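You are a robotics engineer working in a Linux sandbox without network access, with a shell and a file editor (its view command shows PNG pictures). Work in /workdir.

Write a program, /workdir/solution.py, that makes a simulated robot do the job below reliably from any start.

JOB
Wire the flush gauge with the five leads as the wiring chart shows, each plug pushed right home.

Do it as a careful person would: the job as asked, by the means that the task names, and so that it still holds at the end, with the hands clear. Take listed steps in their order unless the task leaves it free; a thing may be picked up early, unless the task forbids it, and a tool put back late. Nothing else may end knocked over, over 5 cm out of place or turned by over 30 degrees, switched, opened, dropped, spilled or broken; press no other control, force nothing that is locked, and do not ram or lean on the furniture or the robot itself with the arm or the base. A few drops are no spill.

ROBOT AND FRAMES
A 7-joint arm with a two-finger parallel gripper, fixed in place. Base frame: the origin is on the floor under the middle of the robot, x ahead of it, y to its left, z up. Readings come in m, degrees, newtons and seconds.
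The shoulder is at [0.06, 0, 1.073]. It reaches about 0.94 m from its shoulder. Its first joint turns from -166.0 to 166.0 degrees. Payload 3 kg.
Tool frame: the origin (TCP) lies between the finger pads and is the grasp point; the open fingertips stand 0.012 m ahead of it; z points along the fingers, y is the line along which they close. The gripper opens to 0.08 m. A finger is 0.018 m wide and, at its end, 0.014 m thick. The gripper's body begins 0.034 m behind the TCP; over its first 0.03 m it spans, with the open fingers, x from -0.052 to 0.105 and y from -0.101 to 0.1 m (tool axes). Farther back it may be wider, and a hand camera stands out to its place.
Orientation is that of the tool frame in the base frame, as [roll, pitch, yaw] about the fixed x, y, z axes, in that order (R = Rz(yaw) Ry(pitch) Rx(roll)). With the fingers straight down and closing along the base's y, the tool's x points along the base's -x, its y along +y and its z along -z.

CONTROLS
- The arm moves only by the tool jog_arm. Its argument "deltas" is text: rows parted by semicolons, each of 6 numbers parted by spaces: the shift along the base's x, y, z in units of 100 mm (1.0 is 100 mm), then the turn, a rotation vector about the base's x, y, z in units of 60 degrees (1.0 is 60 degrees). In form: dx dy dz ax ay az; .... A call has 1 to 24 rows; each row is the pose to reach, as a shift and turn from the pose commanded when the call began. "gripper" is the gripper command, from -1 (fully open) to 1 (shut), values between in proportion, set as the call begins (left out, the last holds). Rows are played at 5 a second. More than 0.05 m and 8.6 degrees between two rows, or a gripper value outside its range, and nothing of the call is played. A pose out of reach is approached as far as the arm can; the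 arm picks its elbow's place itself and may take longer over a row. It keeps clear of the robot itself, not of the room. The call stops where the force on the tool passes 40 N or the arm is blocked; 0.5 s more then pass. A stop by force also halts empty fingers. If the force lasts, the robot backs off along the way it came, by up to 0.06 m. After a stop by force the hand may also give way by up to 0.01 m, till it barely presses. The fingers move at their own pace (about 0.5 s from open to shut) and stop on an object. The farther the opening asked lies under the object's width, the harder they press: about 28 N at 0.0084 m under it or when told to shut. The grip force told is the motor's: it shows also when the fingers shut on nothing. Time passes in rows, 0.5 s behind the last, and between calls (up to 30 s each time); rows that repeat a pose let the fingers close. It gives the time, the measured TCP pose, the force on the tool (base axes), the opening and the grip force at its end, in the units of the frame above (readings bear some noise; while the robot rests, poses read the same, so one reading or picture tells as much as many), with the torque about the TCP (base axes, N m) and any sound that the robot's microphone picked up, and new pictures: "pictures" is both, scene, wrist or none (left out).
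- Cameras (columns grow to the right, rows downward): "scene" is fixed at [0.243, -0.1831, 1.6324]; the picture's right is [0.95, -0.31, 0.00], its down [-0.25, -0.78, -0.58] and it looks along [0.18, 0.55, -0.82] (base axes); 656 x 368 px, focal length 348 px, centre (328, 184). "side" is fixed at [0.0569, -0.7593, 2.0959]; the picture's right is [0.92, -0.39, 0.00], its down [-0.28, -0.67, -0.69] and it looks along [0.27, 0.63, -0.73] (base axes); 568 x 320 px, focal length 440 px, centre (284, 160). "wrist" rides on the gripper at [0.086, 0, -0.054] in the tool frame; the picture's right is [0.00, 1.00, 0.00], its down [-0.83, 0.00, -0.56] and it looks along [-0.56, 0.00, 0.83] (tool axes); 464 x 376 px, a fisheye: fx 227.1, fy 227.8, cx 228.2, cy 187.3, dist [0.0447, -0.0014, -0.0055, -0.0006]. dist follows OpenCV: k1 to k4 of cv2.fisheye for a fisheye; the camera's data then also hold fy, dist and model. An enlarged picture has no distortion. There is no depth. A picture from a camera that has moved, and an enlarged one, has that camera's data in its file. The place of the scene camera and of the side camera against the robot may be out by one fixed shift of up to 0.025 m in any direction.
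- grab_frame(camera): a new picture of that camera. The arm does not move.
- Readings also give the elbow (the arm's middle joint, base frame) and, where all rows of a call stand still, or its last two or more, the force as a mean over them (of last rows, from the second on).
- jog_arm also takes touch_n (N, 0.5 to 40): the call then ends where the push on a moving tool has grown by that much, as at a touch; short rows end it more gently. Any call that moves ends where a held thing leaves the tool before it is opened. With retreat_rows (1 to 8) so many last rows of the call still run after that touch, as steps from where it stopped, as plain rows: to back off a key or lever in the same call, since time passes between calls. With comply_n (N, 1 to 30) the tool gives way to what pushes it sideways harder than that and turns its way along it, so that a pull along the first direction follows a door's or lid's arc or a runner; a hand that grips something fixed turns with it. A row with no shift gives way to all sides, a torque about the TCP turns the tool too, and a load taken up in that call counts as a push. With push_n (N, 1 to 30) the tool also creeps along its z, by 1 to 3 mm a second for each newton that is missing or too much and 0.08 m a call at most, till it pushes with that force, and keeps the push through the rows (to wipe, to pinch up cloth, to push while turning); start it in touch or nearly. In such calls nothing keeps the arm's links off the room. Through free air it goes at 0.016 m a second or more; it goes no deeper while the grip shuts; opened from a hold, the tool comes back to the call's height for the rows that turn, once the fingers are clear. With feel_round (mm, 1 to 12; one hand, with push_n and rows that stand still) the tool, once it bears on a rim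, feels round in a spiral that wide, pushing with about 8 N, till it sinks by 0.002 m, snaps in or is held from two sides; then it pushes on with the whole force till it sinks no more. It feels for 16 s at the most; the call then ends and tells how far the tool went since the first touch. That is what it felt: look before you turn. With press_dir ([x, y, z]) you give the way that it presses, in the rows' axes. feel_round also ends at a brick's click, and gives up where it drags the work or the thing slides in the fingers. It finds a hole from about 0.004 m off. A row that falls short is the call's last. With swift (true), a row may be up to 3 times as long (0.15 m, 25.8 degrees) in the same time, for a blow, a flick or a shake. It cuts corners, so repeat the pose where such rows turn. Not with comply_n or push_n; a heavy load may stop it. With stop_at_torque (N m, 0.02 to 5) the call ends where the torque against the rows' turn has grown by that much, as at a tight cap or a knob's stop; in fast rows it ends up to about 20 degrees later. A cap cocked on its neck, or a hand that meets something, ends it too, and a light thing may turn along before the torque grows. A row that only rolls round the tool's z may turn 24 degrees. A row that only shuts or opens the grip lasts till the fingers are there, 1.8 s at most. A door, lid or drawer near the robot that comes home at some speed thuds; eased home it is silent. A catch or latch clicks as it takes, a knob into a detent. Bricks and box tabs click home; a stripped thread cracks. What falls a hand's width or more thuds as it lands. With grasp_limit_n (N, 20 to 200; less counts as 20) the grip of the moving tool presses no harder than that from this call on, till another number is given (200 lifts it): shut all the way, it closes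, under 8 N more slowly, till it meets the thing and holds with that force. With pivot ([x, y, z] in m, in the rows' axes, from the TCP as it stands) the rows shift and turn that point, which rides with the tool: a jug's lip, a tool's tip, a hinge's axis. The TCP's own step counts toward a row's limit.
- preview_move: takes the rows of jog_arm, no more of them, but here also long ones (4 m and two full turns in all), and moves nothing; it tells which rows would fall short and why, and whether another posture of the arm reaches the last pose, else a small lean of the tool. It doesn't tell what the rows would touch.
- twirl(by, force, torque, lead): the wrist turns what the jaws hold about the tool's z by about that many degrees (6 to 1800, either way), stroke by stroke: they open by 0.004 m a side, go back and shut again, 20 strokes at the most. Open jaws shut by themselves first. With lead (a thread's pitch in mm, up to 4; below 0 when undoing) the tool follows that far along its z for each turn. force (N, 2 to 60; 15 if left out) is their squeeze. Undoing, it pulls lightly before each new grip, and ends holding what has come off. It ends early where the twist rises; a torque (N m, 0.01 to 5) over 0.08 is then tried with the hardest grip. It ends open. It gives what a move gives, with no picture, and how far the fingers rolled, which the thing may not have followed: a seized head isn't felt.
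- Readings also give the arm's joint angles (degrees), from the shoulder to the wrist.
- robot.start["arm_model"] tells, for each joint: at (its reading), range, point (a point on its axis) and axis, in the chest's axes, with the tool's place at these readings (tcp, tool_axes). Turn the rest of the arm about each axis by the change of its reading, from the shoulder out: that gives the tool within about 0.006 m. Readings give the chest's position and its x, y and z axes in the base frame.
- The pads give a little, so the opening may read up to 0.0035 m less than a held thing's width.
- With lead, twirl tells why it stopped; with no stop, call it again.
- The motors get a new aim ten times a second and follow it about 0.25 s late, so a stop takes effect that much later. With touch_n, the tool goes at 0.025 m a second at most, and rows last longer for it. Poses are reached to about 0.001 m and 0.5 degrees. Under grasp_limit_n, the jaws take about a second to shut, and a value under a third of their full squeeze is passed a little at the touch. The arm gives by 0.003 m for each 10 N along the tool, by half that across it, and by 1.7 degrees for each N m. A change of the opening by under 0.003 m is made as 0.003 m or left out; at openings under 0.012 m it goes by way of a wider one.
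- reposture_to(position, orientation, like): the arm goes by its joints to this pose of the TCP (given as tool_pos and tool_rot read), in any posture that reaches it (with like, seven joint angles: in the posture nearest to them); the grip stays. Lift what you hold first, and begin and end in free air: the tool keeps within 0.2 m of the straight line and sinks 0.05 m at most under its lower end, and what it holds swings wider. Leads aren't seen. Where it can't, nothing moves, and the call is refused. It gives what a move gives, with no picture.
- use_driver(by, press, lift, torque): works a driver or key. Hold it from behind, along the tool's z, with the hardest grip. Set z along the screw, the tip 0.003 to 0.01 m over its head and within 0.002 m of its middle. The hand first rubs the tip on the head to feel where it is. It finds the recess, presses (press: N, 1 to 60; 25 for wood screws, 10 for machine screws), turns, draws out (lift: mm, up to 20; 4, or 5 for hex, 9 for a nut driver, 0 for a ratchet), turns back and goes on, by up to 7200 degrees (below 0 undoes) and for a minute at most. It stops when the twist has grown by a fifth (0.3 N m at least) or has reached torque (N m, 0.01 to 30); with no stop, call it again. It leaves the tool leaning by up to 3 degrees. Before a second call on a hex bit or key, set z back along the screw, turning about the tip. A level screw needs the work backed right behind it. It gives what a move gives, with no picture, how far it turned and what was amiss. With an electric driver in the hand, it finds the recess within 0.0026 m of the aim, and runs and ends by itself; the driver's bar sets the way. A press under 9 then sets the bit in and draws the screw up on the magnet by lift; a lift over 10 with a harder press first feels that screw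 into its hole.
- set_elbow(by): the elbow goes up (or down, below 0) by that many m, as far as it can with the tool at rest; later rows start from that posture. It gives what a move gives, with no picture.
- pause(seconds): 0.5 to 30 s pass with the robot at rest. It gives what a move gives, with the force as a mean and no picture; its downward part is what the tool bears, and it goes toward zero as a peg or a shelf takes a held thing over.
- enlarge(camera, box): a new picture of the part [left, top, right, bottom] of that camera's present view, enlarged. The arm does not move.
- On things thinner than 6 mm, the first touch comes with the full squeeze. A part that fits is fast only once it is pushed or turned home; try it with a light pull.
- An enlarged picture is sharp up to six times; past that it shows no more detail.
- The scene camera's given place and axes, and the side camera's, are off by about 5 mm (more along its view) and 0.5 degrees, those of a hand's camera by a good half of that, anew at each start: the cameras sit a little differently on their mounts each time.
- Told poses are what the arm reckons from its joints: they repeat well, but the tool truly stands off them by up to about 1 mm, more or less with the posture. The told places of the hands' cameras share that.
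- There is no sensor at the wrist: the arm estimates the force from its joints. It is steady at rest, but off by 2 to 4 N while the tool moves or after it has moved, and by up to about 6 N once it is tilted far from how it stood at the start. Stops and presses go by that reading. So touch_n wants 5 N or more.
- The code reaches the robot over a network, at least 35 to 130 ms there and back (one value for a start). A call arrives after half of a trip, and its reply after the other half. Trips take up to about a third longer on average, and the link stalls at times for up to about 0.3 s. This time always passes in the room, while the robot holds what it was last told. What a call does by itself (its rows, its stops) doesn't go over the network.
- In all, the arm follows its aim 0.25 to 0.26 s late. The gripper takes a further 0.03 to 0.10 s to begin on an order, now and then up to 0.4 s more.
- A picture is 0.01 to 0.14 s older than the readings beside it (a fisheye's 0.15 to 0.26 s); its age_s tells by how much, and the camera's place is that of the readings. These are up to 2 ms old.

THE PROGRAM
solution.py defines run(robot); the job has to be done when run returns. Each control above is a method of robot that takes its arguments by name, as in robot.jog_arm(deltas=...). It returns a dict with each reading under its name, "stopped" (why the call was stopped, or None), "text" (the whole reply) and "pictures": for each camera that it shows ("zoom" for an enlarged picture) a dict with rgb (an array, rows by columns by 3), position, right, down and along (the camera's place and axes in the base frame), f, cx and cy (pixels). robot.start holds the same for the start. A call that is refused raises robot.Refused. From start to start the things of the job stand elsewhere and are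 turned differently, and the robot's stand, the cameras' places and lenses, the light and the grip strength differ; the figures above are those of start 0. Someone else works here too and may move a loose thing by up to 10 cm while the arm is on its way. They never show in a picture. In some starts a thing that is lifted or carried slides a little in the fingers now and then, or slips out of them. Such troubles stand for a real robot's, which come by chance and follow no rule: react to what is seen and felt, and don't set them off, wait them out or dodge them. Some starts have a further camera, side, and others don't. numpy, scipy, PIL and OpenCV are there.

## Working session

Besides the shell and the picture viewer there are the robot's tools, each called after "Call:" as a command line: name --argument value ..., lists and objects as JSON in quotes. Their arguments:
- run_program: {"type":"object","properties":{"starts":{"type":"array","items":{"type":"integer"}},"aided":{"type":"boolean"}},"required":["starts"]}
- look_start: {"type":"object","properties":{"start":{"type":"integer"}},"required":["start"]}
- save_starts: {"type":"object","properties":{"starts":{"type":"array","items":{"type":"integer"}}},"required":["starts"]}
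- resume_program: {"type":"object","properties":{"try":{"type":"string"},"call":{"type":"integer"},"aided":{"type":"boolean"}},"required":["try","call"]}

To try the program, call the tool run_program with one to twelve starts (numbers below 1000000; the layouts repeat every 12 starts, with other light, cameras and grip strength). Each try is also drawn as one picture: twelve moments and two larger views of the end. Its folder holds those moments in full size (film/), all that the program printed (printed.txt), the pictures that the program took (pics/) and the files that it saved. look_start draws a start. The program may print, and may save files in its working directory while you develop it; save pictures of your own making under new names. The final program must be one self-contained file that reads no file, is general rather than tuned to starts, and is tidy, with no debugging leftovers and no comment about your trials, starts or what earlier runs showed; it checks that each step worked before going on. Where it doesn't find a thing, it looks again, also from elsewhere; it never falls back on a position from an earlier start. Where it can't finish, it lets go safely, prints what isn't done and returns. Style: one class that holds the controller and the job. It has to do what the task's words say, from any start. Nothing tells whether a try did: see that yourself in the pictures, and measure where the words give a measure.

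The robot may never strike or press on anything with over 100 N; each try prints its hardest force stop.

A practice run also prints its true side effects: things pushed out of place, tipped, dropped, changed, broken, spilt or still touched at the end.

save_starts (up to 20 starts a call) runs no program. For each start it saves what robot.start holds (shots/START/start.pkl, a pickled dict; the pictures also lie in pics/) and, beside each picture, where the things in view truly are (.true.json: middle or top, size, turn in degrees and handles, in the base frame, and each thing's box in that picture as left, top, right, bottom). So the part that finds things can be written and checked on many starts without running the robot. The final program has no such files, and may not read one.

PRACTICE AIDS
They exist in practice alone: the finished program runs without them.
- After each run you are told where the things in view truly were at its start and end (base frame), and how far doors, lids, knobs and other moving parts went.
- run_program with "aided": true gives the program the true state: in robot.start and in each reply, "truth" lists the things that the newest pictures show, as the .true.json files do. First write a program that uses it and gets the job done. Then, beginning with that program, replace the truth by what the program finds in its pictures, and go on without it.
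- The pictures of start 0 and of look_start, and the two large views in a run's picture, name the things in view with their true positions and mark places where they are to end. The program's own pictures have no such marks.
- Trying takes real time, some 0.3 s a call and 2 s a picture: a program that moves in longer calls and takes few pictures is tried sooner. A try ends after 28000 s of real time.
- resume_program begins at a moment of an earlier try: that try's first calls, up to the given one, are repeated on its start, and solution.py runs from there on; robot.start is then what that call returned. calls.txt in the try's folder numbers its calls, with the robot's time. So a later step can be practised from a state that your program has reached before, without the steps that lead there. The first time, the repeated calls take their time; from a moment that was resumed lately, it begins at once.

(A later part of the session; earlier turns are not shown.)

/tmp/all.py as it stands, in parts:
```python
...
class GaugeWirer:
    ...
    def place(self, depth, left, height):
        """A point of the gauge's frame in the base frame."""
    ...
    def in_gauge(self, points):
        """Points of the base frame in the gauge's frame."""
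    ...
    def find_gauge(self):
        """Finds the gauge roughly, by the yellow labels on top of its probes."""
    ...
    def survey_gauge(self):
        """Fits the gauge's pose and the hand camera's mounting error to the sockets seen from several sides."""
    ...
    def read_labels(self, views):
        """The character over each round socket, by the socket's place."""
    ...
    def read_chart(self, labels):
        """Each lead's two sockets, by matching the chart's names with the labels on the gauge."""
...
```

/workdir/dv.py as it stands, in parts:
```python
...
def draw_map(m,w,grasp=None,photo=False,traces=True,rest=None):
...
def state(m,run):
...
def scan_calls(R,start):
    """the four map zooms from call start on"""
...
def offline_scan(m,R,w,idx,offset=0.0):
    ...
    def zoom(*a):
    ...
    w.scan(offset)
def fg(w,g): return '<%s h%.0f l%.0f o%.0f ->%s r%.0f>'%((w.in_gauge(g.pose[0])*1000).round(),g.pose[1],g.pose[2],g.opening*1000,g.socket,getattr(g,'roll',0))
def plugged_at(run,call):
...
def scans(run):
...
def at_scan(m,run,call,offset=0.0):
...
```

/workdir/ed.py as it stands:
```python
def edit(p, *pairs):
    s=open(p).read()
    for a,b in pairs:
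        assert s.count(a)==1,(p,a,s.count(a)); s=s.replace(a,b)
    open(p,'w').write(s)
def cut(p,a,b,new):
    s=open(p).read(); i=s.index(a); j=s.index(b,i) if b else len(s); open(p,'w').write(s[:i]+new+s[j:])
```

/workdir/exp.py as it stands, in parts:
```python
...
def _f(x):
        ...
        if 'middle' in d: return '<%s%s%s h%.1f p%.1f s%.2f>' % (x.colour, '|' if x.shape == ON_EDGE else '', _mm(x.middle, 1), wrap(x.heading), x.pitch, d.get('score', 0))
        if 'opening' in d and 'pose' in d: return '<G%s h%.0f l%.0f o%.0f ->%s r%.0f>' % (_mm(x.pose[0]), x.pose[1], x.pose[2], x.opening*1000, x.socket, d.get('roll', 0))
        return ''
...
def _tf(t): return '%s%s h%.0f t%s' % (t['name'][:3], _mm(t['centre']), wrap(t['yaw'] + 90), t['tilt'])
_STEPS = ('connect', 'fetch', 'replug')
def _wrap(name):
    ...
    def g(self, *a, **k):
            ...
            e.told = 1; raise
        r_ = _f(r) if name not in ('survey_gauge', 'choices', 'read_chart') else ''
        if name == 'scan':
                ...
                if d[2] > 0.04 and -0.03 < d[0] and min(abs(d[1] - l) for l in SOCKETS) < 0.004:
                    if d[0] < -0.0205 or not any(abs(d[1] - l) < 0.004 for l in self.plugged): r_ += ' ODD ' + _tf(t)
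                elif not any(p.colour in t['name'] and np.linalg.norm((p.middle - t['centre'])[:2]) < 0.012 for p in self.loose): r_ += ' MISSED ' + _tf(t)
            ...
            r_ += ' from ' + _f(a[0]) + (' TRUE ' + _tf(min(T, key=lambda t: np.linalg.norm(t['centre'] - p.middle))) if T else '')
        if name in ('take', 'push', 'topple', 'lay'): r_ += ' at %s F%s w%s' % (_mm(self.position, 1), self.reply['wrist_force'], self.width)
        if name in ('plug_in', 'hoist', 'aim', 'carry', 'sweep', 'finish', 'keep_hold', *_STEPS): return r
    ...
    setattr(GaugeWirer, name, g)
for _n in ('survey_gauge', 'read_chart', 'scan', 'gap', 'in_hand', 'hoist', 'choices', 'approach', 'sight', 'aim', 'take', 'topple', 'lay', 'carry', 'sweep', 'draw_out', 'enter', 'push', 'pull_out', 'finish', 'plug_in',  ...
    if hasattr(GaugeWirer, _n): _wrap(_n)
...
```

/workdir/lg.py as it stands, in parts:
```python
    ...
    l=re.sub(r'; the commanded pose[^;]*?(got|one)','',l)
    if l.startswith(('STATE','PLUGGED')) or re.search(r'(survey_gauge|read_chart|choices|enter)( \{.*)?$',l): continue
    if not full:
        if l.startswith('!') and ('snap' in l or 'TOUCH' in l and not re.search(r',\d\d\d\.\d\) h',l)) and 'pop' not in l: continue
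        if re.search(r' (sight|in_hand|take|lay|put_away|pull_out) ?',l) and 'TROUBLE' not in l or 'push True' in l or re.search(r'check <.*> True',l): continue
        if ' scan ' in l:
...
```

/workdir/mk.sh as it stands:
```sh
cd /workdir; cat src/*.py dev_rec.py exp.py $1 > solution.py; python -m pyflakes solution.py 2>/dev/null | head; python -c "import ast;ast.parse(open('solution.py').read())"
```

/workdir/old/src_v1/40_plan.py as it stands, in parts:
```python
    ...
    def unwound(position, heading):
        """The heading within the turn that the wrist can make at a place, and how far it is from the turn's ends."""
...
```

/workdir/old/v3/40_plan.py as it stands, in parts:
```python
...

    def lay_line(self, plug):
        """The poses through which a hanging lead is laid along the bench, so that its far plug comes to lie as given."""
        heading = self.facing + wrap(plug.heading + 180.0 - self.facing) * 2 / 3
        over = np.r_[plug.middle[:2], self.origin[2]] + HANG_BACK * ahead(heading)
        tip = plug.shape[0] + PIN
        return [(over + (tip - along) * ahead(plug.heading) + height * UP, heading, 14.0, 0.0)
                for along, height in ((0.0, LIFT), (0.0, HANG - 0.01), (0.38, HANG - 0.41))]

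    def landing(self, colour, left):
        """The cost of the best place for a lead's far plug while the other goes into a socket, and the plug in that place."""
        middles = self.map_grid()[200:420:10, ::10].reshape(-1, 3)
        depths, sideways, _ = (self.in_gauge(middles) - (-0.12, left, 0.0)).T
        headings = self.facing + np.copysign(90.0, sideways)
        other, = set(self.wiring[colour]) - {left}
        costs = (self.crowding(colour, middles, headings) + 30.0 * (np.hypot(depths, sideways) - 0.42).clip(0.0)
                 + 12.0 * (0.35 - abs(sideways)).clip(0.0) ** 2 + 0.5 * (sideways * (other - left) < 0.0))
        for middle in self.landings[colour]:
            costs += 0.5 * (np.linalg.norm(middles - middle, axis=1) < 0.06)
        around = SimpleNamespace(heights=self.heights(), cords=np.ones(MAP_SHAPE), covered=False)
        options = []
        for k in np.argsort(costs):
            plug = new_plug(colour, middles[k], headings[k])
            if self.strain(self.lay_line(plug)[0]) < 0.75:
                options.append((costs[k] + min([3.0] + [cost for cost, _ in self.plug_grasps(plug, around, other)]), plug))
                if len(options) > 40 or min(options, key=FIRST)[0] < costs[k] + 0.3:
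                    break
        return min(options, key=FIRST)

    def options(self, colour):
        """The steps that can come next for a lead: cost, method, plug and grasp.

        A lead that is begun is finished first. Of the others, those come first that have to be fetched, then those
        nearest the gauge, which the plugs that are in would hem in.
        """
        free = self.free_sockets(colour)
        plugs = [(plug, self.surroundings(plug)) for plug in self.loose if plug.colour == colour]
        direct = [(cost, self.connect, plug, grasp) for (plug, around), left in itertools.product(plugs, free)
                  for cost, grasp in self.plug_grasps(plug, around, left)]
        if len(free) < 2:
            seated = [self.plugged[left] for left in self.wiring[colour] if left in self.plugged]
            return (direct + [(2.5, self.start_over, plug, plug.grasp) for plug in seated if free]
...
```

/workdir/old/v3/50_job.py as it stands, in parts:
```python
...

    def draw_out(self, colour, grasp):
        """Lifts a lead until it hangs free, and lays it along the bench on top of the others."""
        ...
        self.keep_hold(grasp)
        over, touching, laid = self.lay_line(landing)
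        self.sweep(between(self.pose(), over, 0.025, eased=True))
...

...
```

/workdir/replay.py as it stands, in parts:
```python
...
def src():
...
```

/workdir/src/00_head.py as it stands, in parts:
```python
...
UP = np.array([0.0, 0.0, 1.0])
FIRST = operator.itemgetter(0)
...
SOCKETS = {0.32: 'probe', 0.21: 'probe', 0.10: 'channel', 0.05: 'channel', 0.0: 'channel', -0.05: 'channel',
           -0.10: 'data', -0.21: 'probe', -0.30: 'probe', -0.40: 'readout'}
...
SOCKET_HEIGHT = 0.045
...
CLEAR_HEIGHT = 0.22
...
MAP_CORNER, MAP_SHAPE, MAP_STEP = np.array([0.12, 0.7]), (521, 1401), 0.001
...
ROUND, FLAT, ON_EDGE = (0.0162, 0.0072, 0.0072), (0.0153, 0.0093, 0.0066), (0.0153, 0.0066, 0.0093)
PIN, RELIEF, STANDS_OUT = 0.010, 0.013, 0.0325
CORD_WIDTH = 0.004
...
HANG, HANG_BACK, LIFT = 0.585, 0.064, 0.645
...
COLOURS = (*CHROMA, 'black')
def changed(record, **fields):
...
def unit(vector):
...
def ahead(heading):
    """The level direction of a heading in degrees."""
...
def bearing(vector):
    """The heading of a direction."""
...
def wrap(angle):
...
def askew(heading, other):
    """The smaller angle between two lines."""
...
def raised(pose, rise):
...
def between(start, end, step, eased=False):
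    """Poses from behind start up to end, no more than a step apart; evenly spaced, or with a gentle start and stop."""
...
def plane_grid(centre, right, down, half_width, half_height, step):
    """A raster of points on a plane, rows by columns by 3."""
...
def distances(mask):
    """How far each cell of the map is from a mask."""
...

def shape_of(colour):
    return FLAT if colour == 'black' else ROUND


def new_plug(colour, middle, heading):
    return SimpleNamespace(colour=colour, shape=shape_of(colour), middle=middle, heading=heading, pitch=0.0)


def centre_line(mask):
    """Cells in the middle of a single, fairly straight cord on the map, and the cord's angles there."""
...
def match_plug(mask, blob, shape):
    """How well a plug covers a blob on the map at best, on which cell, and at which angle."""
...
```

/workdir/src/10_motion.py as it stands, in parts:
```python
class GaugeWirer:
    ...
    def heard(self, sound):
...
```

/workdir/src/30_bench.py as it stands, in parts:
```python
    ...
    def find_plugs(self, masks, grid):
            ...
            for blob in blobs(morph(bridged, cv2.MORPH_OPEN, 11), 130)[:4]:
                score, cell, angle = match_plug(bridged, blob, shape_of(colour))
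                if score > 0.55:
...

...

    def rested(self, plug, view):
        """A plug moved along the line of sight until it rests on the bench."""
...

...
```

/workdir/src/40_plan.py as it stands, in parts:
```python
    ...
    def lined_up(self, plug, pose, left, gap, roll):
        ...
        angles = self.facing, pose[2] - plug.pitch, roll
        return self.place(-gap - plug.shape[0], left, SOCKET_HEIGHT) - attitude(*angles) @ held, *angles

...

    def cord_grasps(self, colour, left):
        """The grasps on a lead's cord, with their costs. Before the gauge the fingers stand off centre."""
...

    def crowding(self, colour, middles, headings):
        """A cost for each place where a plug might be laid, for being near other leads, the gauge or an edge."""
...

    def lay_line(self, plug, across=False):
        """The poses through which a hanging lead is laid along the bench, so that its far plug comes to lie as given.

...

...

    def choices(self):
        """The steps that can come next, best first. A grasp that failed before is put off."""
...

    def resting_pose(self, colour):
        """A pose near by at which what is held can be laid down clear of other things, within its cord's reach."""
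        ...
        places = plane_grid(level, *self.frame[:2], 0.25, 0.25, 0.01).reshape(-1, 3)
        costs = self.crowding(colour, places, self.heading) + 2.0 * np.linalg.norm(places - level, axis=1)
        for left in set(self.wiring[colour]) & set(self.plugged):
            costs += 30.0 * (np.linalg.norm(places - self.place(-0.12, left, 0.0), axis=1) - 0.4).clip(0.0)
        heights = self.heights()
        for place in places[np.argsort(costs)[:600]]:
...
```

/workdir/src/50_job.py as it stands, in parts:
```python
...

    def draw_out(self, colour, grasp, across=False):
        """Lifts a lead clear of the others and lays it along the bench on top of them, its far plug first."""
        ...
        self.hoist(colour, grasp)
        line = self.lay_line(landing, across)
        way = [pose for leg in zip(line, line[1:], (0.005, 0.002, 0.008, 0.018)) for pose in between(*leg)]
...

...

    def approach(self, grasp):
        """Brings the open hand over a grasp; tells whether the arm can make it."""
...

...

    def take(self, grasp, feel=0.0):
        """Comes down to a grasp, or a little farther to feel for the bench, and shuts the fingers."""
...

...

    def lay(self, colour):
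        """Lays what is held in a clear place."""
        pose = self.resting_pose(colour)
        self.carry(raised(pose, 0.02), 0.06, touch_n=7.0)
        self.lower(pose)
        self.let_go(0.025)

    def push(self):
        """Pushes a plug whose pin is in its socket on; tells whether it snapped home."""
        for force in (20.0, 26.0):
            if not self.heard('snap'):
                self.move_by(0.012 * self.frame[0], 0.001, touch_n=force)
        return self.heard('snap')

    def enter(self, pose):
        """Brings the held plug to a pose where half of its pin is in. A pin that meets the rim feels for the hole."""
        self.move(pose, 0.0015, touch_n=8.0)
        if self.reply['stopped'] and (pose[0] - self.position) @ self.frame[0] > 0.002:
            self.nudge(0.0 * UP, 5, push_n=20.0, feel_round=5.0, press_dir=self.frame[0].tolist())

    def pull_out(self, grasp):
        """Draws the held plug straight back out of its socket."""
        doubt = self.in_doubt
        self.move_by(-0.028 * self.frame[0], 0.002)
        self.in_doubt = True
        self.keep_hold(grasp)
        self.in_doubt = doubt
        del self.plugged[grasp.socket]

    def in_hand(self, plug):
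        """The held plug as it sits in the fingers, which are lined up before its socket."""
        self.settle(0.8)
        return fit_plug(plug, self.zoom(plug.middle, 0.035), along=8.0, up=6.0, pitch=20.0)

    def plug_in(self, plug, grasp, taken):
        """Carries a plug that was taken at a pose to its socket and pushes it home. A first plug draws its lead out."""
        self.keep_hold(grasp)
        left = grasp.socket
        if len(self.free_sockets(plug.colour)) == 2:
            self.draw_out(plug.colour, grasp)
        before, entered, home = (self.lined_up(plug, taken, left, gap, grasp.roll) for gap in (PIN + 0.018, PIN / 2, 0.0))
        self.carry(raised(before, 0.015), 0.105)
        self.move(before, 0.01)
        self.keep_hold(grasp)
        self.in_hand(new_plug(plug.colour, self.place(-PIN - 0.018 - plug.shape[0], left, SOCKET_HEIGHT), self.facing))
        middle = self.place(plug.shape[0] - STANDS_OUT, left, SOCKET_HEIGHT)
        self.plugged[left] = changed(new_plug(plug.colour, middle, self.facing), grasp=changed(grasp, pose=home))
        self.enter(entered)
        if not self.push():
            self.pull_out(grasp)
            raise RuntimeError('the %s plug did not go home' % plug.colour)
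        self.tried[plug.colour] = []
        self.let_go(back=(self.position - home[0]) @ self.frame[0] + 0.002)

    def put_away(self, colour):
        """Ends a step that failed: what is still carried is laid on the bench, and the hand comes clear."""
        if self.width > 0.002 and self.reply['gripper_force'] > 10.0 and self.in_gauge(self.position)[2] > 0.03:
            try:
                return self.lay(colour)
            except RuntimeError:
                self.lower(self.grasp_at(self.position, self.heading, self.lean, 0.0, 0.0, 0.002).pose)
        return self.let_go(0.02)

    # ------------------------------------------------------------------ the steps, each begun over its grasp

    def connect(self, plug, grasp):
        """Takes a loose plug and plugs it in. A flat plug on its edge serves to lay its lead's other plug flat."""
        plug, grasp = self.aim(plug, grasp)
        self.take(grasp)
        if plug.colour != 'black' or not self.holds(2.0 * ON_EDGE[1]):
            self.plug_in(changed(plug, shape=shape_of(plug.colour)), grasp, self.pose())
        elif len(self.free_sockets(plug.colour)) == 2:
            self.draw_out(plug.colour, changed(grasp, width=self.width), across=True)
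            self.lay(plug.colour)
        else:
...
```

```bash
cd /workdir && grep -h "FAILED" runs/02[345]*/log.txt | wc -l; grep -h "CHOICE" runs/02[345]*/log.txt | wc -l; mkdir -p old/v4 && cp src/*.py exp.py old/v4/ && python - <<'E'
from ed import *
# ---- head
edit('src/00_head.py',
("""def shape_of(colour):
    return FLAT if colour == 'black' else ROUND


def new_plug(colour, middle, heading):
    return SimpleNamespace(colour=colour, shape=shape_of(colour), middle=middle, heading=heading, pitch=0.0)
""","""def shapes_of(colour):
    \"\"\"The ways in which a lead's plug may lie, the usual one first.\"\"\"
    return (FLAT, ON_EDGE) if colour == 'black' else (ROUND,)


def new_plug(colour, middle, heading):
    return SimpleNamespace(colour=colour, shape=shapes_of(colour)[0], middle=middle, heading=heading, pitch=0.0)
"""))
# ---- bench
edit('src/30_bench.py',
("score, cell, angle = match_plug(bridged, blob, shape_of(colour))","score, cell, angle = max(match_plug(bridged, blob, shape) for shape in shapes_of(colour))"))
cut('src/30_bench.py','    def rested(',None,'''    def side_view(self, plug):
        """A picture of a loose plug from its side; None if the hand cannot get there."""
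        heights, poses = self.heights(), []
        for turn, lean in itertools.product((90.0, -90.0, 65.0, -65.0, 115.0, -115.0), (14.0, 0.0)):
            heading = self.unwound(plug.middle, plug.heading + turn)[0]
            pose = plug.middle - 0.045 * ahead(heading) + 0.09 * UP, heading, lean, 0.0
            if self.strain(pose) < 0.9 and self.fits(raised(pose, -0.015), 0.08, heights):
                poses.append((self.strain(pose) ** 2 + abs(abs(turn) - 90.0) / 50.0 + (14.0 - lean) / 40.0
                              + 0.001 * abs(heading - self.facing), pose))
        if not poses or not self.approach(min(poses, key=FIRST)[1], 0.0):
            return None
        self.settle()
        return self.zoom(plug.middle, 0.04)

    def rested(self, plug, view):
        """A plug moved along the line of sight until it rests on the bench."""
        height = self.origin[2] + plug.shape[2] + plug.shape[0] * np.radians(abs(plug.pitch))
        ray = plug.middle - view.origin
        return changed(plug, middle=plug.middle + ray / ray[2] * (height - plug.middle[2]))

    def sight(self, plug, side):
        """A plug as it lies now, from a view from behind it and one from its side. Cords may lift either of its ends."""
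        self.settle()
        behind = self.zoom(plug.middle, 0.04)
        found = []
        for shape in shapes_of(plug.colour):
            level = fit_plug(self.rested(changed(plug, shape=shape), behind), behind, along=8.0, left=7.0, turn=10.0)
            found.append(level)
            if side:
                seen = fit_plug(level, side, along=10.0, up=8.0, pitch=20.0)
                seen = fit_plug(fit_plug(seen, behind, left=3.0, turn=6.0), side, along=2.0, up=2.0, pitch=5.0)
                again = fit_plug(seen, behind, left=1.0, turn=2.0)
                found.append(changed(again, score=min(again.score, seen.score) + 0.15))
        return max(found, key=lambda seen: seen.score)
''')
# ---- plan
cut('src/40_plan.py','    def cord_grasps(','    def crowding(','''    def cord_grasps(self, colour):
        """The grasps on a lead's cord, with their costs. Before the gauge the fingers stand off centre."""
        heights, others, grid = self.heights(self.loose), distances(self.other_leads(colour)), self.map_grid()
        headings = self.facing + np.arange(0.0, 360.0, 15.0)
        places, angles = centre_line(self.cords[colour])
        for k in np.unique(places // 8, axis=0, return_index=True)[1]:
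            point, course = grid[tuple(places[k])], self.facing + angles[k]
            aside = max(self.in_gauge(point)[0] + 0.024, 0.0)
            for heading, lean in itertools.product(headings[askew(headings, course) < 40.0], (0.0, -18.0, 18.0)):
                grasp = self.grasp_at(point - aside * self.frame[0], heading, lean, CORD_WIDTH, askew(heading, course), 0.0)
                grasp = changed(grasp, opening=grasp.opening + 2.0 * aside)
                if aside < 0.025 and self.fits(grasp.pose, grasp.opening, heights) and self.strain(grasp.pose) < 1.0:
                    yield (0.6 * self.strain(grasp.pose) ** 2 + (askew(heading, course) / 55.0) ** 2 + 0.01 * abs(lean)
                           + 20.0 * aside + 3.0 / (1.0 + (self.room(grasp, others) / 0.003) ** 2)), grasp

''')
cut('src/40_plan.py','    def lay_line(','    def choices(','''    def lay_line(self, plug):
        """The poses through which a hanging lead is laid along the bench, so that its far plug comes to lie as given.

        The hand heads along the line as far as the wrist turns, which lays a flat plug on its face.
        """
        over = np.r_[plug.middle[:2], self.origin[2]] - 0.03 * ahead(plug.heading)
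        heading = max(self.facing + wrap(plug.heading + 180.0 - self.facing), bearing(over - self.shoulder) - 100.0)
        return [(over + HANG_BACK * ahead(heading) - along * ahead(plug.heading) + (HANG + rise) * UP, heading, 14.0, 0.0)
                for along, rise in ((0.0, LIFT - HANG), (0.0, 0.02), (0.015, -0.015), (0.1, -0.04), (0.37, -0.315))]

    def ease(self, plug, lefts):
        """The cost of taking a plug to one of some sockets, should it come to lie a little nearer the gauge than given."""
        around = SimpleNamespace(heights=self.heights(), cords=np.ones(MAP_SHAPE), arches=np.ones(MAP_SHAPE), covered=False)
        plug = changed(plug, middle=plug.middle + 0.03 * self.frame[0])
        return min([3.0] + [cost for left in lefts for cost, _ in self.plug_grasps(plug, around, left)])

    def landing(self, colour, left):
        """The cost of the best place for a lead's far plug while the other goes into a socket, and the plug in that place."""
        middles = self.map_grid()[250:400:10, ::10].reshape(-1, 3)
        depths, sideways, _ = (self.in_gauge(middles) - (-0.12, left, 0.0)).T
        headings = self.facing + np.copysign(90.0, sideways)
        other, = set(self.wiring[colour]) - {left}
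        costs = (self.crowding(colour, middles, headings) + 30.0 * (np.hypot(depths, sideways) - 0.45).clip(0.0)
                 + 20.0 * (0.4 - abs(sideways)).clip(0.0) ** 2 + 0.5 * (sideways * (other - left) < 0.0)
                 + 0.7 * (colour == 'black') * (sideways > 0.0))
        for middle in self.landings[colour]:
            costs += 0.5 * (np.linalg.norm(middles - middle, axis=1) < 0.06)
        options = []
        for k in np.argsort(costs):
            plug = new_plug(colour, middles[k], headings[k])
            if self.strain(self.lay_line(plug)[0]) < 0.75:
                options.append((costs[k] + self.ease(plug, [other]), plug))
                if len(options) > 60 or min(options, key=FIRST)[0] < costs[k] + 0.3:
                    break
        return min(options, key=FIRST)

    def out_of_reach(self, colour, places, spare):
        """A cost for each place to which a lead that has a plug in does not reach with some length to spare."""
        return sum(30.0 * (np.linalg.norm(places - self.place(-0.12, left, 0.0), axis=1) + spare - 0.45).clip(0.0)
                   for left in self.wiring[colour] if left in self.plugged)

    def drag_goal(self, plug, pose):
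        """The pose to which a cord is drawn from a pose, so that the plug that trails it ends where it can be taken."""
        level = np.r_[pose[0][:2], plug.middle[2]]
        goals = plane_grid(level, *self.frame[:2], 0.24, 0.12, 0.02).reshape(-1, 3)
        length, middles = np.linalg.norm(plug.middle - level), plug.middle
        for share in np.linspace(0.0, 1.0, 25):
            places = level + share * (goals - level)
            middles = places + length * unit(middles - places)
        headings, ways = bearing(middles - goals), np.linalg.norm(goals - level, axis=1)
        costs = (self.crowding(plug.colour, middles, headings) + self.out_of_reach(plug.colour, goals, length)
                 + 8.0 * abs(ways - 0.14) ** 2 + 40.0 * (abs(self.in_gauge(goals)[:, 0] + 0.21) - 0.09).clip(0.0)
                 + 2.0 * (np.linalg.norm(middles - plug.middle, axis=1) < 0.04)
                 + 2.0 * ((goals - level) @ unit(plug.middle - level) > 0.2 * ways))
        options = [(np.inf, pose)]
        for k in np.argsort(costs)[:40]:
            goal = pose[0] + goals[k] - level, *pose[1:]
            if self.strain(goal) < 0.9:
                trailed = new_plug(plug.colour, middles[k], headings[k])
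                options.append((costs[k] + self.ease(trailed, self.free_sockets(plug.colour)), goal))
        return min(options, key=FIRST)[1]

    def cord_options(self, colour, left):
        """The steps that move a lead by its cord: a drag from just behind a plug, else a fetch for a socket."""
        tries = len(self.tried[colour])
        for cost, grasp in self.cord_grasps(colour):
            far, plug = min([(0.25, None)] + [(np.linalg.norm(plug.middle - grasp.pose[0]), plug)
                                              for plug in self.loose if plug.colour == colour], key=FIRST)
            if plug:
                yield cost + 4.0 * abs(far - 0.08) + 0.15 * tries, self.drag, plug, grasp
            if left is not None:
                yield cost + 3.0 * far + 1.2, self.fetch, new_plug(colour, *grasp.pose[:2]), changed(grasp, socket=left)

    def options(self, colour):
        """The steps that can come next for a lead: cost, method, plug and grasp.

        A lead that is begun is finished first. Of the others, those come first that have to be moved by their cords, then
        the one with flat plugs, then those nearest the gauge, which the plugs that are in would hem in.
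        """
        free = self.free_sockets(colour)
        plugs = [(plug, self.surroundings(plug)) for plug in self.loose if plug.colour == colour]
        direct = [(cost, self.connect, plug, grasp) for (plug, around), left in itertools.product(plugs, free)
                  for cost, grasp in self.plug_grasps(plug, around, left)]
        awkward = min([np.inf] + [option[0] for option in direct]) > 2.0 or len(self.tried[colour]) > 1
        if len(free) < 2:
            options = direct + [(-3.0 if left in self.suspects else 2.5, self.replug, self.plugged[left], self.plugged[left].grasp)
                                for left in self.wiring[colour] if left in self.plugged and (free or left in self.suspects)]
            if free and awkward:
                options += [(1.5 + cost, *option) for cost, *option in self.cord_options(colour, None)]
            return options
        landings = {left: self.landing(colour, left)[0] for left in free}
        rank = 10.0 + 8.0 * np.median(np.r_[0.2, np.nonzero(self.cords[colour])[0] * MAP_STEP]) - 3.0 * (colour == 'black')
        options = [(rank + cost + 0.7 * landings[grasp.socket], *option, grasp) for cost, *option, grasp in direct]
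        if awkward:
            rank = rank + 2.0 + 0.7 * min(landings.values()) if direct else 5.0
            options += [(rank + cost, *option) for cost, *option in self.cord_options(colour, min(landings, key=landings.get))]
        return options

''')
cut('src/40_plan.py','    def choices(','    def resting_pose(','''    def choice(self):
        """The best step to come next: method, plug and grasp. A grasp that failed before is put off."""
        options = []
        for colour in sorted(self.wiring, key=lambda colour: len(self.free_sockets(colour))):
            if len(self.free_sockets(colour)) == 2 and min([np.inf] + [option[0] for option in options]) < 4.0:
                break
            for cost, step, plug, grasp in self.options(colour):
                near = [np.linalg.norm(position - grasp.pose[0]) < 0.02 for position in self.tried[colour]]
                options.append((cost + 0.2 * len(near) + 0.7 * sum(near), step, plug, grasp))
        return min(options, key=FIRST)[1:] if options else None

''')
edit('src/40_plan.py',
("""        costs = self.crowding(colour, places, self.heading) + 2.0 * np.linalg.norm(places - level, axis=1)
        for left in set(self.wiring[colour]) & set(self.plugged):
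            costs += 30.0 * (np.linalg.norm(places - self.place(-0.12, left, 0.0), axis=1) - 0.4).clip(0.0)
""","""        costs = (self.crowding(colour, places, self.heading) + self.out_of_reach(colour, places, 0.05)
                 + 2.0 * np.linalg.norm(places - level, axis=1))
"""),
("return self.place(-gap - plug.shape[0], left, SOCKET_HEIGHT)","return self.place(plug.shape[0] - STANDS_OUT - gap, left, SOCKET_HEIGHT)"))
# ---- job
edit('src/50_job.py',
("def draw_out(self, colour, grasp, across=False):","def draw_out(self, colour, grasp):"),
("self.lay_line(landing, across)","self.lay_line(landing)"))
cut('src/50_job.py','    def approach(','    def take(','''    def approach(self, pose, rise, **options):
        """Brings the empty hand from above to some height over a pose; tells whether the arm can make that pose."""
        if not self.fly(raised(pose, CLEAR_HEIGHT - self.in_gauge(pose[0])[2])):
            return False
        way = self.robot.preview_move(deltas=self.rows(between(self.pose(), pose, 0.03)))
        return 'would fall short' not in way['text'] and self.move(raised(pose, rise), **options)

    def hover(self, grasp):
        """Brings the open hand over a grasp."""
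        if not self.approach(grasp.pose, 0.05, gripper=1.0 - grasp.opening / 0.04):
            raise RuntimeError('the arm cannot make the grasp')

    def aim(self, plug, grasp):
        """Looks at a loose plug from its side and from over its grasp; returns both as they are now."""
        side = self.side_view(plug)
        self.hover(grasp)
        seen = self.sight(plug, side)
        if seen.score < 0.5:
            if sum(np.linalg.norm(position - grasp.pose[0]) < 0.012 for position in self.tried[plug.colour]) < 2:
                raise RuntimeError('the %s plug is no longer where it was' % plug.colour)
            seen = plug
        seen = changed(seen, shape=plug.shape)
        grasps = [(cost + 0.02 * abs(other.pose[2] - grasp.pose[2]), other)
                  for cost, other in self.plug_grasps(seen, self.surroundings(plug), grasp.socket)]
        if not grasps:
            self.tried[plug.colour] += [grasp.pose[0]] * 2
            raise RuntimeError('the %s plug cannot be taken as it lies' % plug.colour)
        best = min(grasps, key=FIRST)[1]
        return seen, changed(best, pose=(best.pose[0], self.heading + wrap(best.pose[1] - self.heading), *best.pose[2:]))

''')
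cut('src/50_job.py','    def lay(','    def pull_out(','''    def lay(self, colour):
        """Lays what is held in a clear place, coming from behind so that its cord trails."""
        pose = self.resting_pose(colour)
        self.carry(self.within_reach((pose[0] + 0.07 * (UP - ahead(pose[1])), *pose[1:])), 0.06)
        self.move(raised(pose, 0.012), 0.006, touch_n=7.0)
        self.lower(pose)
        self.let_go(0.025)

    def tip_over(self, colour):
        """Rolls a flat plug that is held on its edge past its balance and lets it down on its face, to each side in turn."""
        pose = raised(self.resting_pose(colour), 0.04)
        self.carry(pose, 0.15)
        heights, side = self.heights(self.loose), (-1) ** len(self.tried[colour])
        for roll in (40.0 * side, -40.0 * side, 20.0 * side):
            if self.strain((*pose[:3], roll)) < 0.9 and self.fits((*pose[:3], roll), 0.04, heights):
                self.move((*pose[:3], roll), touch_n=7.0)
                break
        self.grip(0.04)
        self.move(raised(pose, 0.05), 0.01)

    def insert(self, home):
        """Pushes the held plug to a pose; tells whether it snapped home. A pin that does not go in feels for the hole."""
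        self.move((home[0] - PIN / 2 * self.frame[0], *home[1:]), 0.0015, touch_n=8.0)
        if not self.heard('snap') and (home[0] - self.position) @ self.frame[0] < PIN - 0.0014:
            self.move_by(0.012 * self.frame[0], 0.001, touch_n=20.0)
        if not self.heard('snap'):
            self.nudge(0.0 * UP, 5, push_n=20.0, feel_round=5.0, press_dir=self.frame[0].tolist())
        if not self.heard('snap'):
            self.move_by(0.012 * self.frame[0], 0.001, touch_n=26.0)
        return self.heard('snap')

''')
cut('src/50_job.py','    def in_hand(',None,'''    def plug_in(self, plug, grasp, taken):
        """Carries a plug that was taken at a pose to its socket and pushes it home. A first plug draws its lead out."""
        self.keep_hold(grasp)
        left = grasp.socket
        if len(self.free_sockets(plug.colour)) == 2:
            self.draw_out(plug.colour, grasp)
        before, home = (self.lined_up(plug, taken, left, gap, grasp.roll) for gap in (PIN + 0.018, 0.0))
        self.carry(raised(before, 0.015), 0.105)
        self.move(before, 0.01)
        self.keep_hold(grasp)
        middle = self.place(plug.shape[0] - STANDS_OUT, left, SOCKET_HEIGHT)
        self.plugged[left] = changed(new_plug(plug.colour, middle, self.facing), grasp=changed(grasp, pose=home))
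        if not self.insert(home):
            self.pull_out(grasp)
            raise RuntimeError('the %s plug did not go home' % plug.colour)
        self.tried[plug.colour] = []
        self.let_go(back=(self.position - home[0]) @ self.frame[0] + 0.002)

    def put_away(self, colour):
        """Ends a step that failed: what is still carried is laid on the bench, if need be from another posture."""
        if self.width > 0.002 and self.reply['gripper_force'] > 10.0 and self.in_gauge(self.position)[2] > 0.03:
            for _ in range(2):
                try:
                    return self.lay(colour)
                except RuntimeError:
                    self.fly((self.place(-0.16, 0.8 * self.in_gauge(self.position)[1], CLEAR_HEIGHT), self.facing, 0.0, 0.0))
            self.lower(self.grasp_at(self.position, self.heading, self.lean, 0.0, 0.0, 0.002).pose)
        return self.let_go(0.02)

    # ------------------------------------------------------------------ the steps

    def connect(self, plug, grasp):
        """Takes a loose plug and plugs it in. A flat plug that stands on its edge is only tipped over."""
        plug, grasp = self.aim(plug, grasp)
        self.take(grasp)
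        if plug.shape == FLAT and self.holds(2.0 * ON_EDGE[1]):
            self.tip_over(plug.colour)
        else:
            self.plug_in(plug, grasp, self.pose())

    def take_cord(self, grasp):
        self.hover(grasp)
        self.take(grasp, 0.0015)
        self.keep_hold(grasp)

    def drag(self, plug, grasp):
        """Takes a cord behind its plug and draws it low over the bench, so that the plug slides to where it can be taken."""
        goal = self.drag_goal(plug, grasp.pose)
        self.take_cord(grasp)
        self.move_by(0.02 * UP, 0.005)
        self.in_doubt |= not self.move(raised(goal, 0.02), 0.005, touch_n=6.0)
        self.move_by(-0.01 * UP, 0.005, touch_n=6.0)
        self.let_go(0.025)

    def fetch(self, plug, grasp):
        """Takes a lead by its cord, lifts it clear and lays it out where its plugs can be taken."""
        self.take_cord(grasp)
        self.draw_out(plug.colour, grasp)
        self.lay(plug.colour)

    def replug(self, plug, grasp):
        """Feels for a plug in its socket, draws it out and plugs it in anew: to lay its lead out again, or to get it home."""
        shift = -self.suspects.get(grasp.socket, 0.0) * self.frame[0]
        self.hover(grasp)
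        self.take(changed(grasp, pose=(grasp.pose[0] + shift, *grasp.pose[1:])))
        self.suspects.pop(grasp.socket, None)
        if not self.holds(grasp.width):
            del self.plugged[grasp.socket]
            raise RuntimeError('the %s plug has come out' % plug.colour)
        taken = self.pose()
        self.pull_out(grasp)
        self.plug_in(changed(plug, middle=plug.middle + shift), grasp, taken)

    # ------------------------------------------------------------------ the job

    def step(self, method, plug, grasp):
        """Does a step; tells whether it went well."""
        self.tried[plug.colour].append(grasp.pose[0])
        try:
            method(plug, grasp)
        except RuntimeError as trouble:
            print('Trying again:', trouble)
            self.put_away(plug.colour)
            return False
        self.in_doubt |= len(self.plugged) == len(SOCKETS) and method == self.connect
        return True

    def work(self):
        self.find_gauge()
        self.wiring = self.read_chart(self.read_labels(self.survey_gauge()))
        misses = 0
        for _ in range(60):
            self.scan((0.0, 0.14, -0.14)[misses % 3])
            if len(self.plugged) == len(SOCKETS) and not self.in_doubt and not self.suspects:
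                return
            choice = self.choice()
            misses = 0 if choice and self.step(*choice) else misses + 1
            if misses > 12:
                break
        raise RuntimeError('too many steps failed')

    def run(self):
        try:
            self.work()
        except (RuntimeError, self.robot.Refused) as trouble:
            print('Stopped:', trouble)
            self.let_go()
        for colour in COLOURS:
            count = sum(plug.colour == colour and left not in self.suspects for left, plug in self.plugged.items())
            if count < 2:
                print('Not done: the %s lead has %d of its 2 plugs in.' % (colour, count))
''')
# ---- dev
edit('exp.py',
("_STEPS = ('connect', 'fetch', 'replug')","_STEPS = ('connect', 'fetch', 'replug', 'drag')"),
("'choices', 'approach', 'sight', 'aim', 'take', 'topple', 'lay',","'choice', 'side_view', 'drag_goal', 'insert', 'tip_over', 'sight', 'aim', 'take', 'lay',"),
("('survey_gauge', 'choices', 'read_chart')","('survey_gauge', 'choice', 'read_chart')"),
("if name in ('take', 'push', 'topple', 'lay')","if name == 'side_view': r_ = 'NONE' if r is None else 'h%.0f l%.0f' % (self.heading, self.lean)\n        if name in ('take', 'insert', 'tip_over', 'lay')"),
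("d[1] - l) < 0.004 for l in self.plugged): r_ += ' ODD ' + _tf(t)","d[1] - l) < 0.004 for l in self.plugged): r_ += ' ODD ' + _tf(t)"),
("-> %s" if 0 else "x.opening*1000, x.socket, d.get('roll', 0))","x.opening*1000, d.get('socket'), d.get('roll', 0))"))
edit('dv.py',("g.opening*1000,g.socket,","g.opening*1000,getattr(g,'socket',None),"))
edit('lg.py',("read_chart|choices|enter","read_chart|choices?|enter"),("(sight|in_hand|take|lay|put_away|pull_out) ?","(sight|in_hand|take|lay|put_away|pull_out|side_view) ?"),("or 'push True' in l","or 'push True' in l or 'insert True' in l"))
E
cat > t_plan.py <<'E'
from dv import *
import time,sys,os
m=src(); ims=[]
for a in sys.argv[1:]:
    run,_,call=a.partition(':')
    if call: R,w=at_scan(m,run,int(call))
    else:
        R,w=state(m,run); offline_scan(m,R,w,scan_calls(R,scans(run)[0] if os.path.exists(f'runs/{run}/log.txt') else 24))
    t1=time.process_time(); f,p,g=w.choice(); print(a,len(w.loose),'cpu %.1f'%(time.process_time()-t1),'=>',f.__name__,p.colour,fg(w,g))
    land=None
    if f.__name__=='drag':
        goal=w.drag_goal(p,g.pose); print('      goal',(w.in_gauge(goal[0])*1000).round(),'plug',(w.in_gauge(p.middle)*1000).round())
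        land=m.new_plug(p.colour,goal[0],goal[1])
    elif len(w.free_sockets(p.colour))==2 or f.__name__=='replug':
        c,land=w.landing(p.colour,g.socket); print('      land %s %.1f'%((w.in_gauge(land.middle)[:2]*1000).round(),c),'line heading %.0f'%w.lay_line(land)[0][1])
    ims.append(draw_map(m,w,g,rest=land,photo=True))
    if os.environ.get('V'):
        for c in w.wiring:
            best={}
            for cost,f,p,g in w.options(c):
                if cost<best.get(f.__name__,(99,))[0]: best[f.__name__]=(cost,g)
            print('     ',c,' '.join('%s %.1f'%(k,v[0]) for k,v in best.items()))
grid(ims[:8],2 if len(ims)>3 else 1,'v/a.png',0.62 if len(ims)>3 else 1.0)
E
V=1 python t_plan.py 025_start1 025_start3 025_start9 024_start2 024_start10 025_start4 024_start0 024_start7
```

```text
0
242
025_start1 10 cpu 3.8 => drag black <[ -57. -165.   12.] h90 l0 o19 ->None r0>
      goal [-297. -145.   12.] plug [ -70. -290.    7.]
      red connect 14.2
      yellow connect 13.1
      green connect 12.4
      blue connect 11.8
      black drag 5.2 fetch 6.6
025_start3 10 cpu 2.3 => drag black <[ -68. -254.   12.] h90 l0 o20 ->None r0>
      goal [-268. -254.   12.] plug [ -71. -456.    7.]
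      red connect 13.6
      yellow connect 12.6
      green connect 12.4
      blue connect 11.8
      black drag 5.6 fetch 6.9
025_start9 10 cpu 2.3 => drag black <[ -58. -318.   14.] h-45 l18 o32 ->None r0>
      goal [-138. -198.   14.] plug [ -58. -443.    7.]
      red connect 13.5
      yellow connect 12.8
      green connect 12.7
      blue connect 12.3
      black drag 5.8 fetch 7.2
024_start2 10 cpu 4.0 => drag blue <[-43. 164.  12.] h90 l0 o19 ->None r0>
      goal [-283.  224.   12.] plug [-30. 316.   7.]
      red connect 14.3
      yellow connect 13.0
      green connect 12.0
      blue drag 5.3 fetch 6.6
      black drag 5.4 fetch 6.7
024_start10 10 cpu 1.8 => drag black <[ -29. -164.   12.] h90 l0 o20 ->None r0>
      goal [-269.  -84.   12.] plug [ -29. -230.    7.]
      red connect 13.8
      yellow connect 12.5
      green connect 11.8
      blue connect 12.6
      black drag 5.2 fetch 6.5
025_start4 10 cpu 2.8 => connect black <[-112. -227.   16.] h-95 l14 o28 ->-0.1 r0>
      land [-130. -540.] 0.6 line heading 90
      red connect 13.1
      yellow connect 12.5
      green connect 13.5
      blue connect 12.4
      black connect 9.0
024_start0 10 cpu 4.7 => drag green <[-105. -364.   12.] h90 l0 o18 ->None r0>
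      goal [-165. -344.   12.] plug [-103. -430.    7.]
      red connect 14.8
      yellow connect 13.0
      green fetch 6.6 drag 5.3
      blue connect 11.8
      black connect 9.9
024_start7 10 cpu 2.7 => connect black <[-81. 272.  16.] h95 l14 o28 ->-0.1 r0>
      land [-210. -540.] 0.6 line heading 90
      red connect 13.7
      yellow connect 12.3
      green connect 13.6
      blue connect 11.7
      black connect 8.8
```

View /workdir/v/a.png

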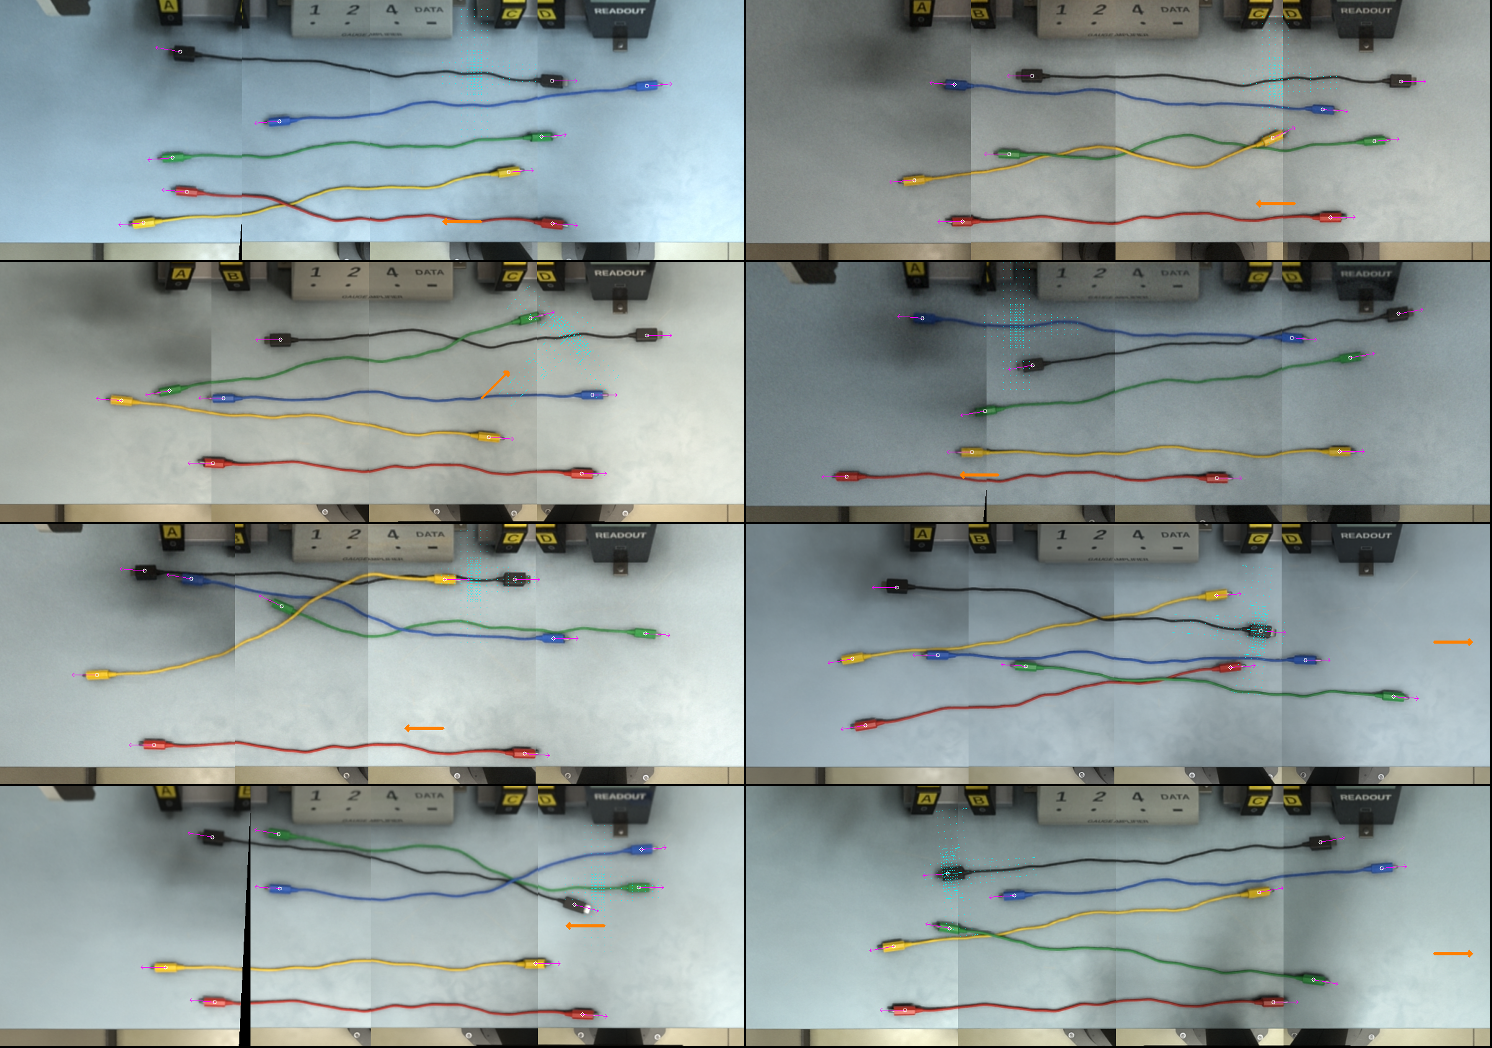

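```bash
cd /workdir && python - <<'E'
from ed import *
edit('src/40_plan.py',
("goal = pose[0] + goals[k] - level, *pose[1:]","goal = pose[0] + goals[k] - level, pose[1], 0.0, 0.0"),
("        for k in np.argsort(costs)[:40]:\n","        for k in np.argsort(costs):\n"),
("            if self.strain(goal) < 0.9:\n                trailed","            if self.strain(goal) < 0.9 and len(options) < 30:\n                trailed"),
("""            if plug:
                yield cost + 4.0 * abs(far - 0.08) + 0.15 * tries, self.drag, plug, grasp
""","""            if plug:
                hemmed = min(self.strain((self.place(-0.25, *self.in_gauge(grasp.pose[0])[1:]), grasp.pose[1], 0.0, 0.0)), 1.0)
                yield cost + 4.0 * abs(far - 0.08) + 0.7 * hemmed + 0.15 * tries, self.drag, plug, grasp
"""),("yield cost + 3.0 * far + 1.2, self.fetch","yield cost + 3.0 * far + 1.5, self.fetch"))
E
python t_plan.py 025_start1 025_start3 025_start9 024_start2 024_start10 024_start0; sh mk.sh
```

```text
025_start1 10 cpu 3.2 => drag black <[-36. 164.  12.] h90 l0 o20 ->None r0>
      goal [-256.  164.   12.] plug [-23. 310.   7.]
025_start3 10 cpu 2.2 => drag black <[ -68. -254.   12.] h90 l0 o20 ->None r0>
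      goal [-268. -254.   12.] plug [ -71. -456.    7.]
025_start9 10 cpu 2.3 => drag black <[ -58. -318.   14.] h-45 l18 o32 ->None r0>
      goal [-178. -198.   14.] plug [ -58. -443.    7.]
024_start2 10 cpu 4.8 => drag blue <[-43. 164.  12.] h90 l0 o19 ->None r0>
      goal [-283.  224.   12.] plug [-30. 316.   7.]
024_start10 10 cpu 3.2 => drag black <[ -29. -164.   12.] h90 l0 o20 ->None r0>
      goal [-269.  -84.   12.] plug [ -29. -230.    7.]
024_start0 10 cpu 4.1 => drag green <[-105. -364.   12.] h90 l0 o18 ->None r0>
      goal [-165. -344.   12.] plug [-103. -430.    7.]
```

```bash
cd /workdir && sed -i 's/^_CAP = .*/_CAP = 400/' exp.py && sh mk.sh
```

```text
(no output)
```

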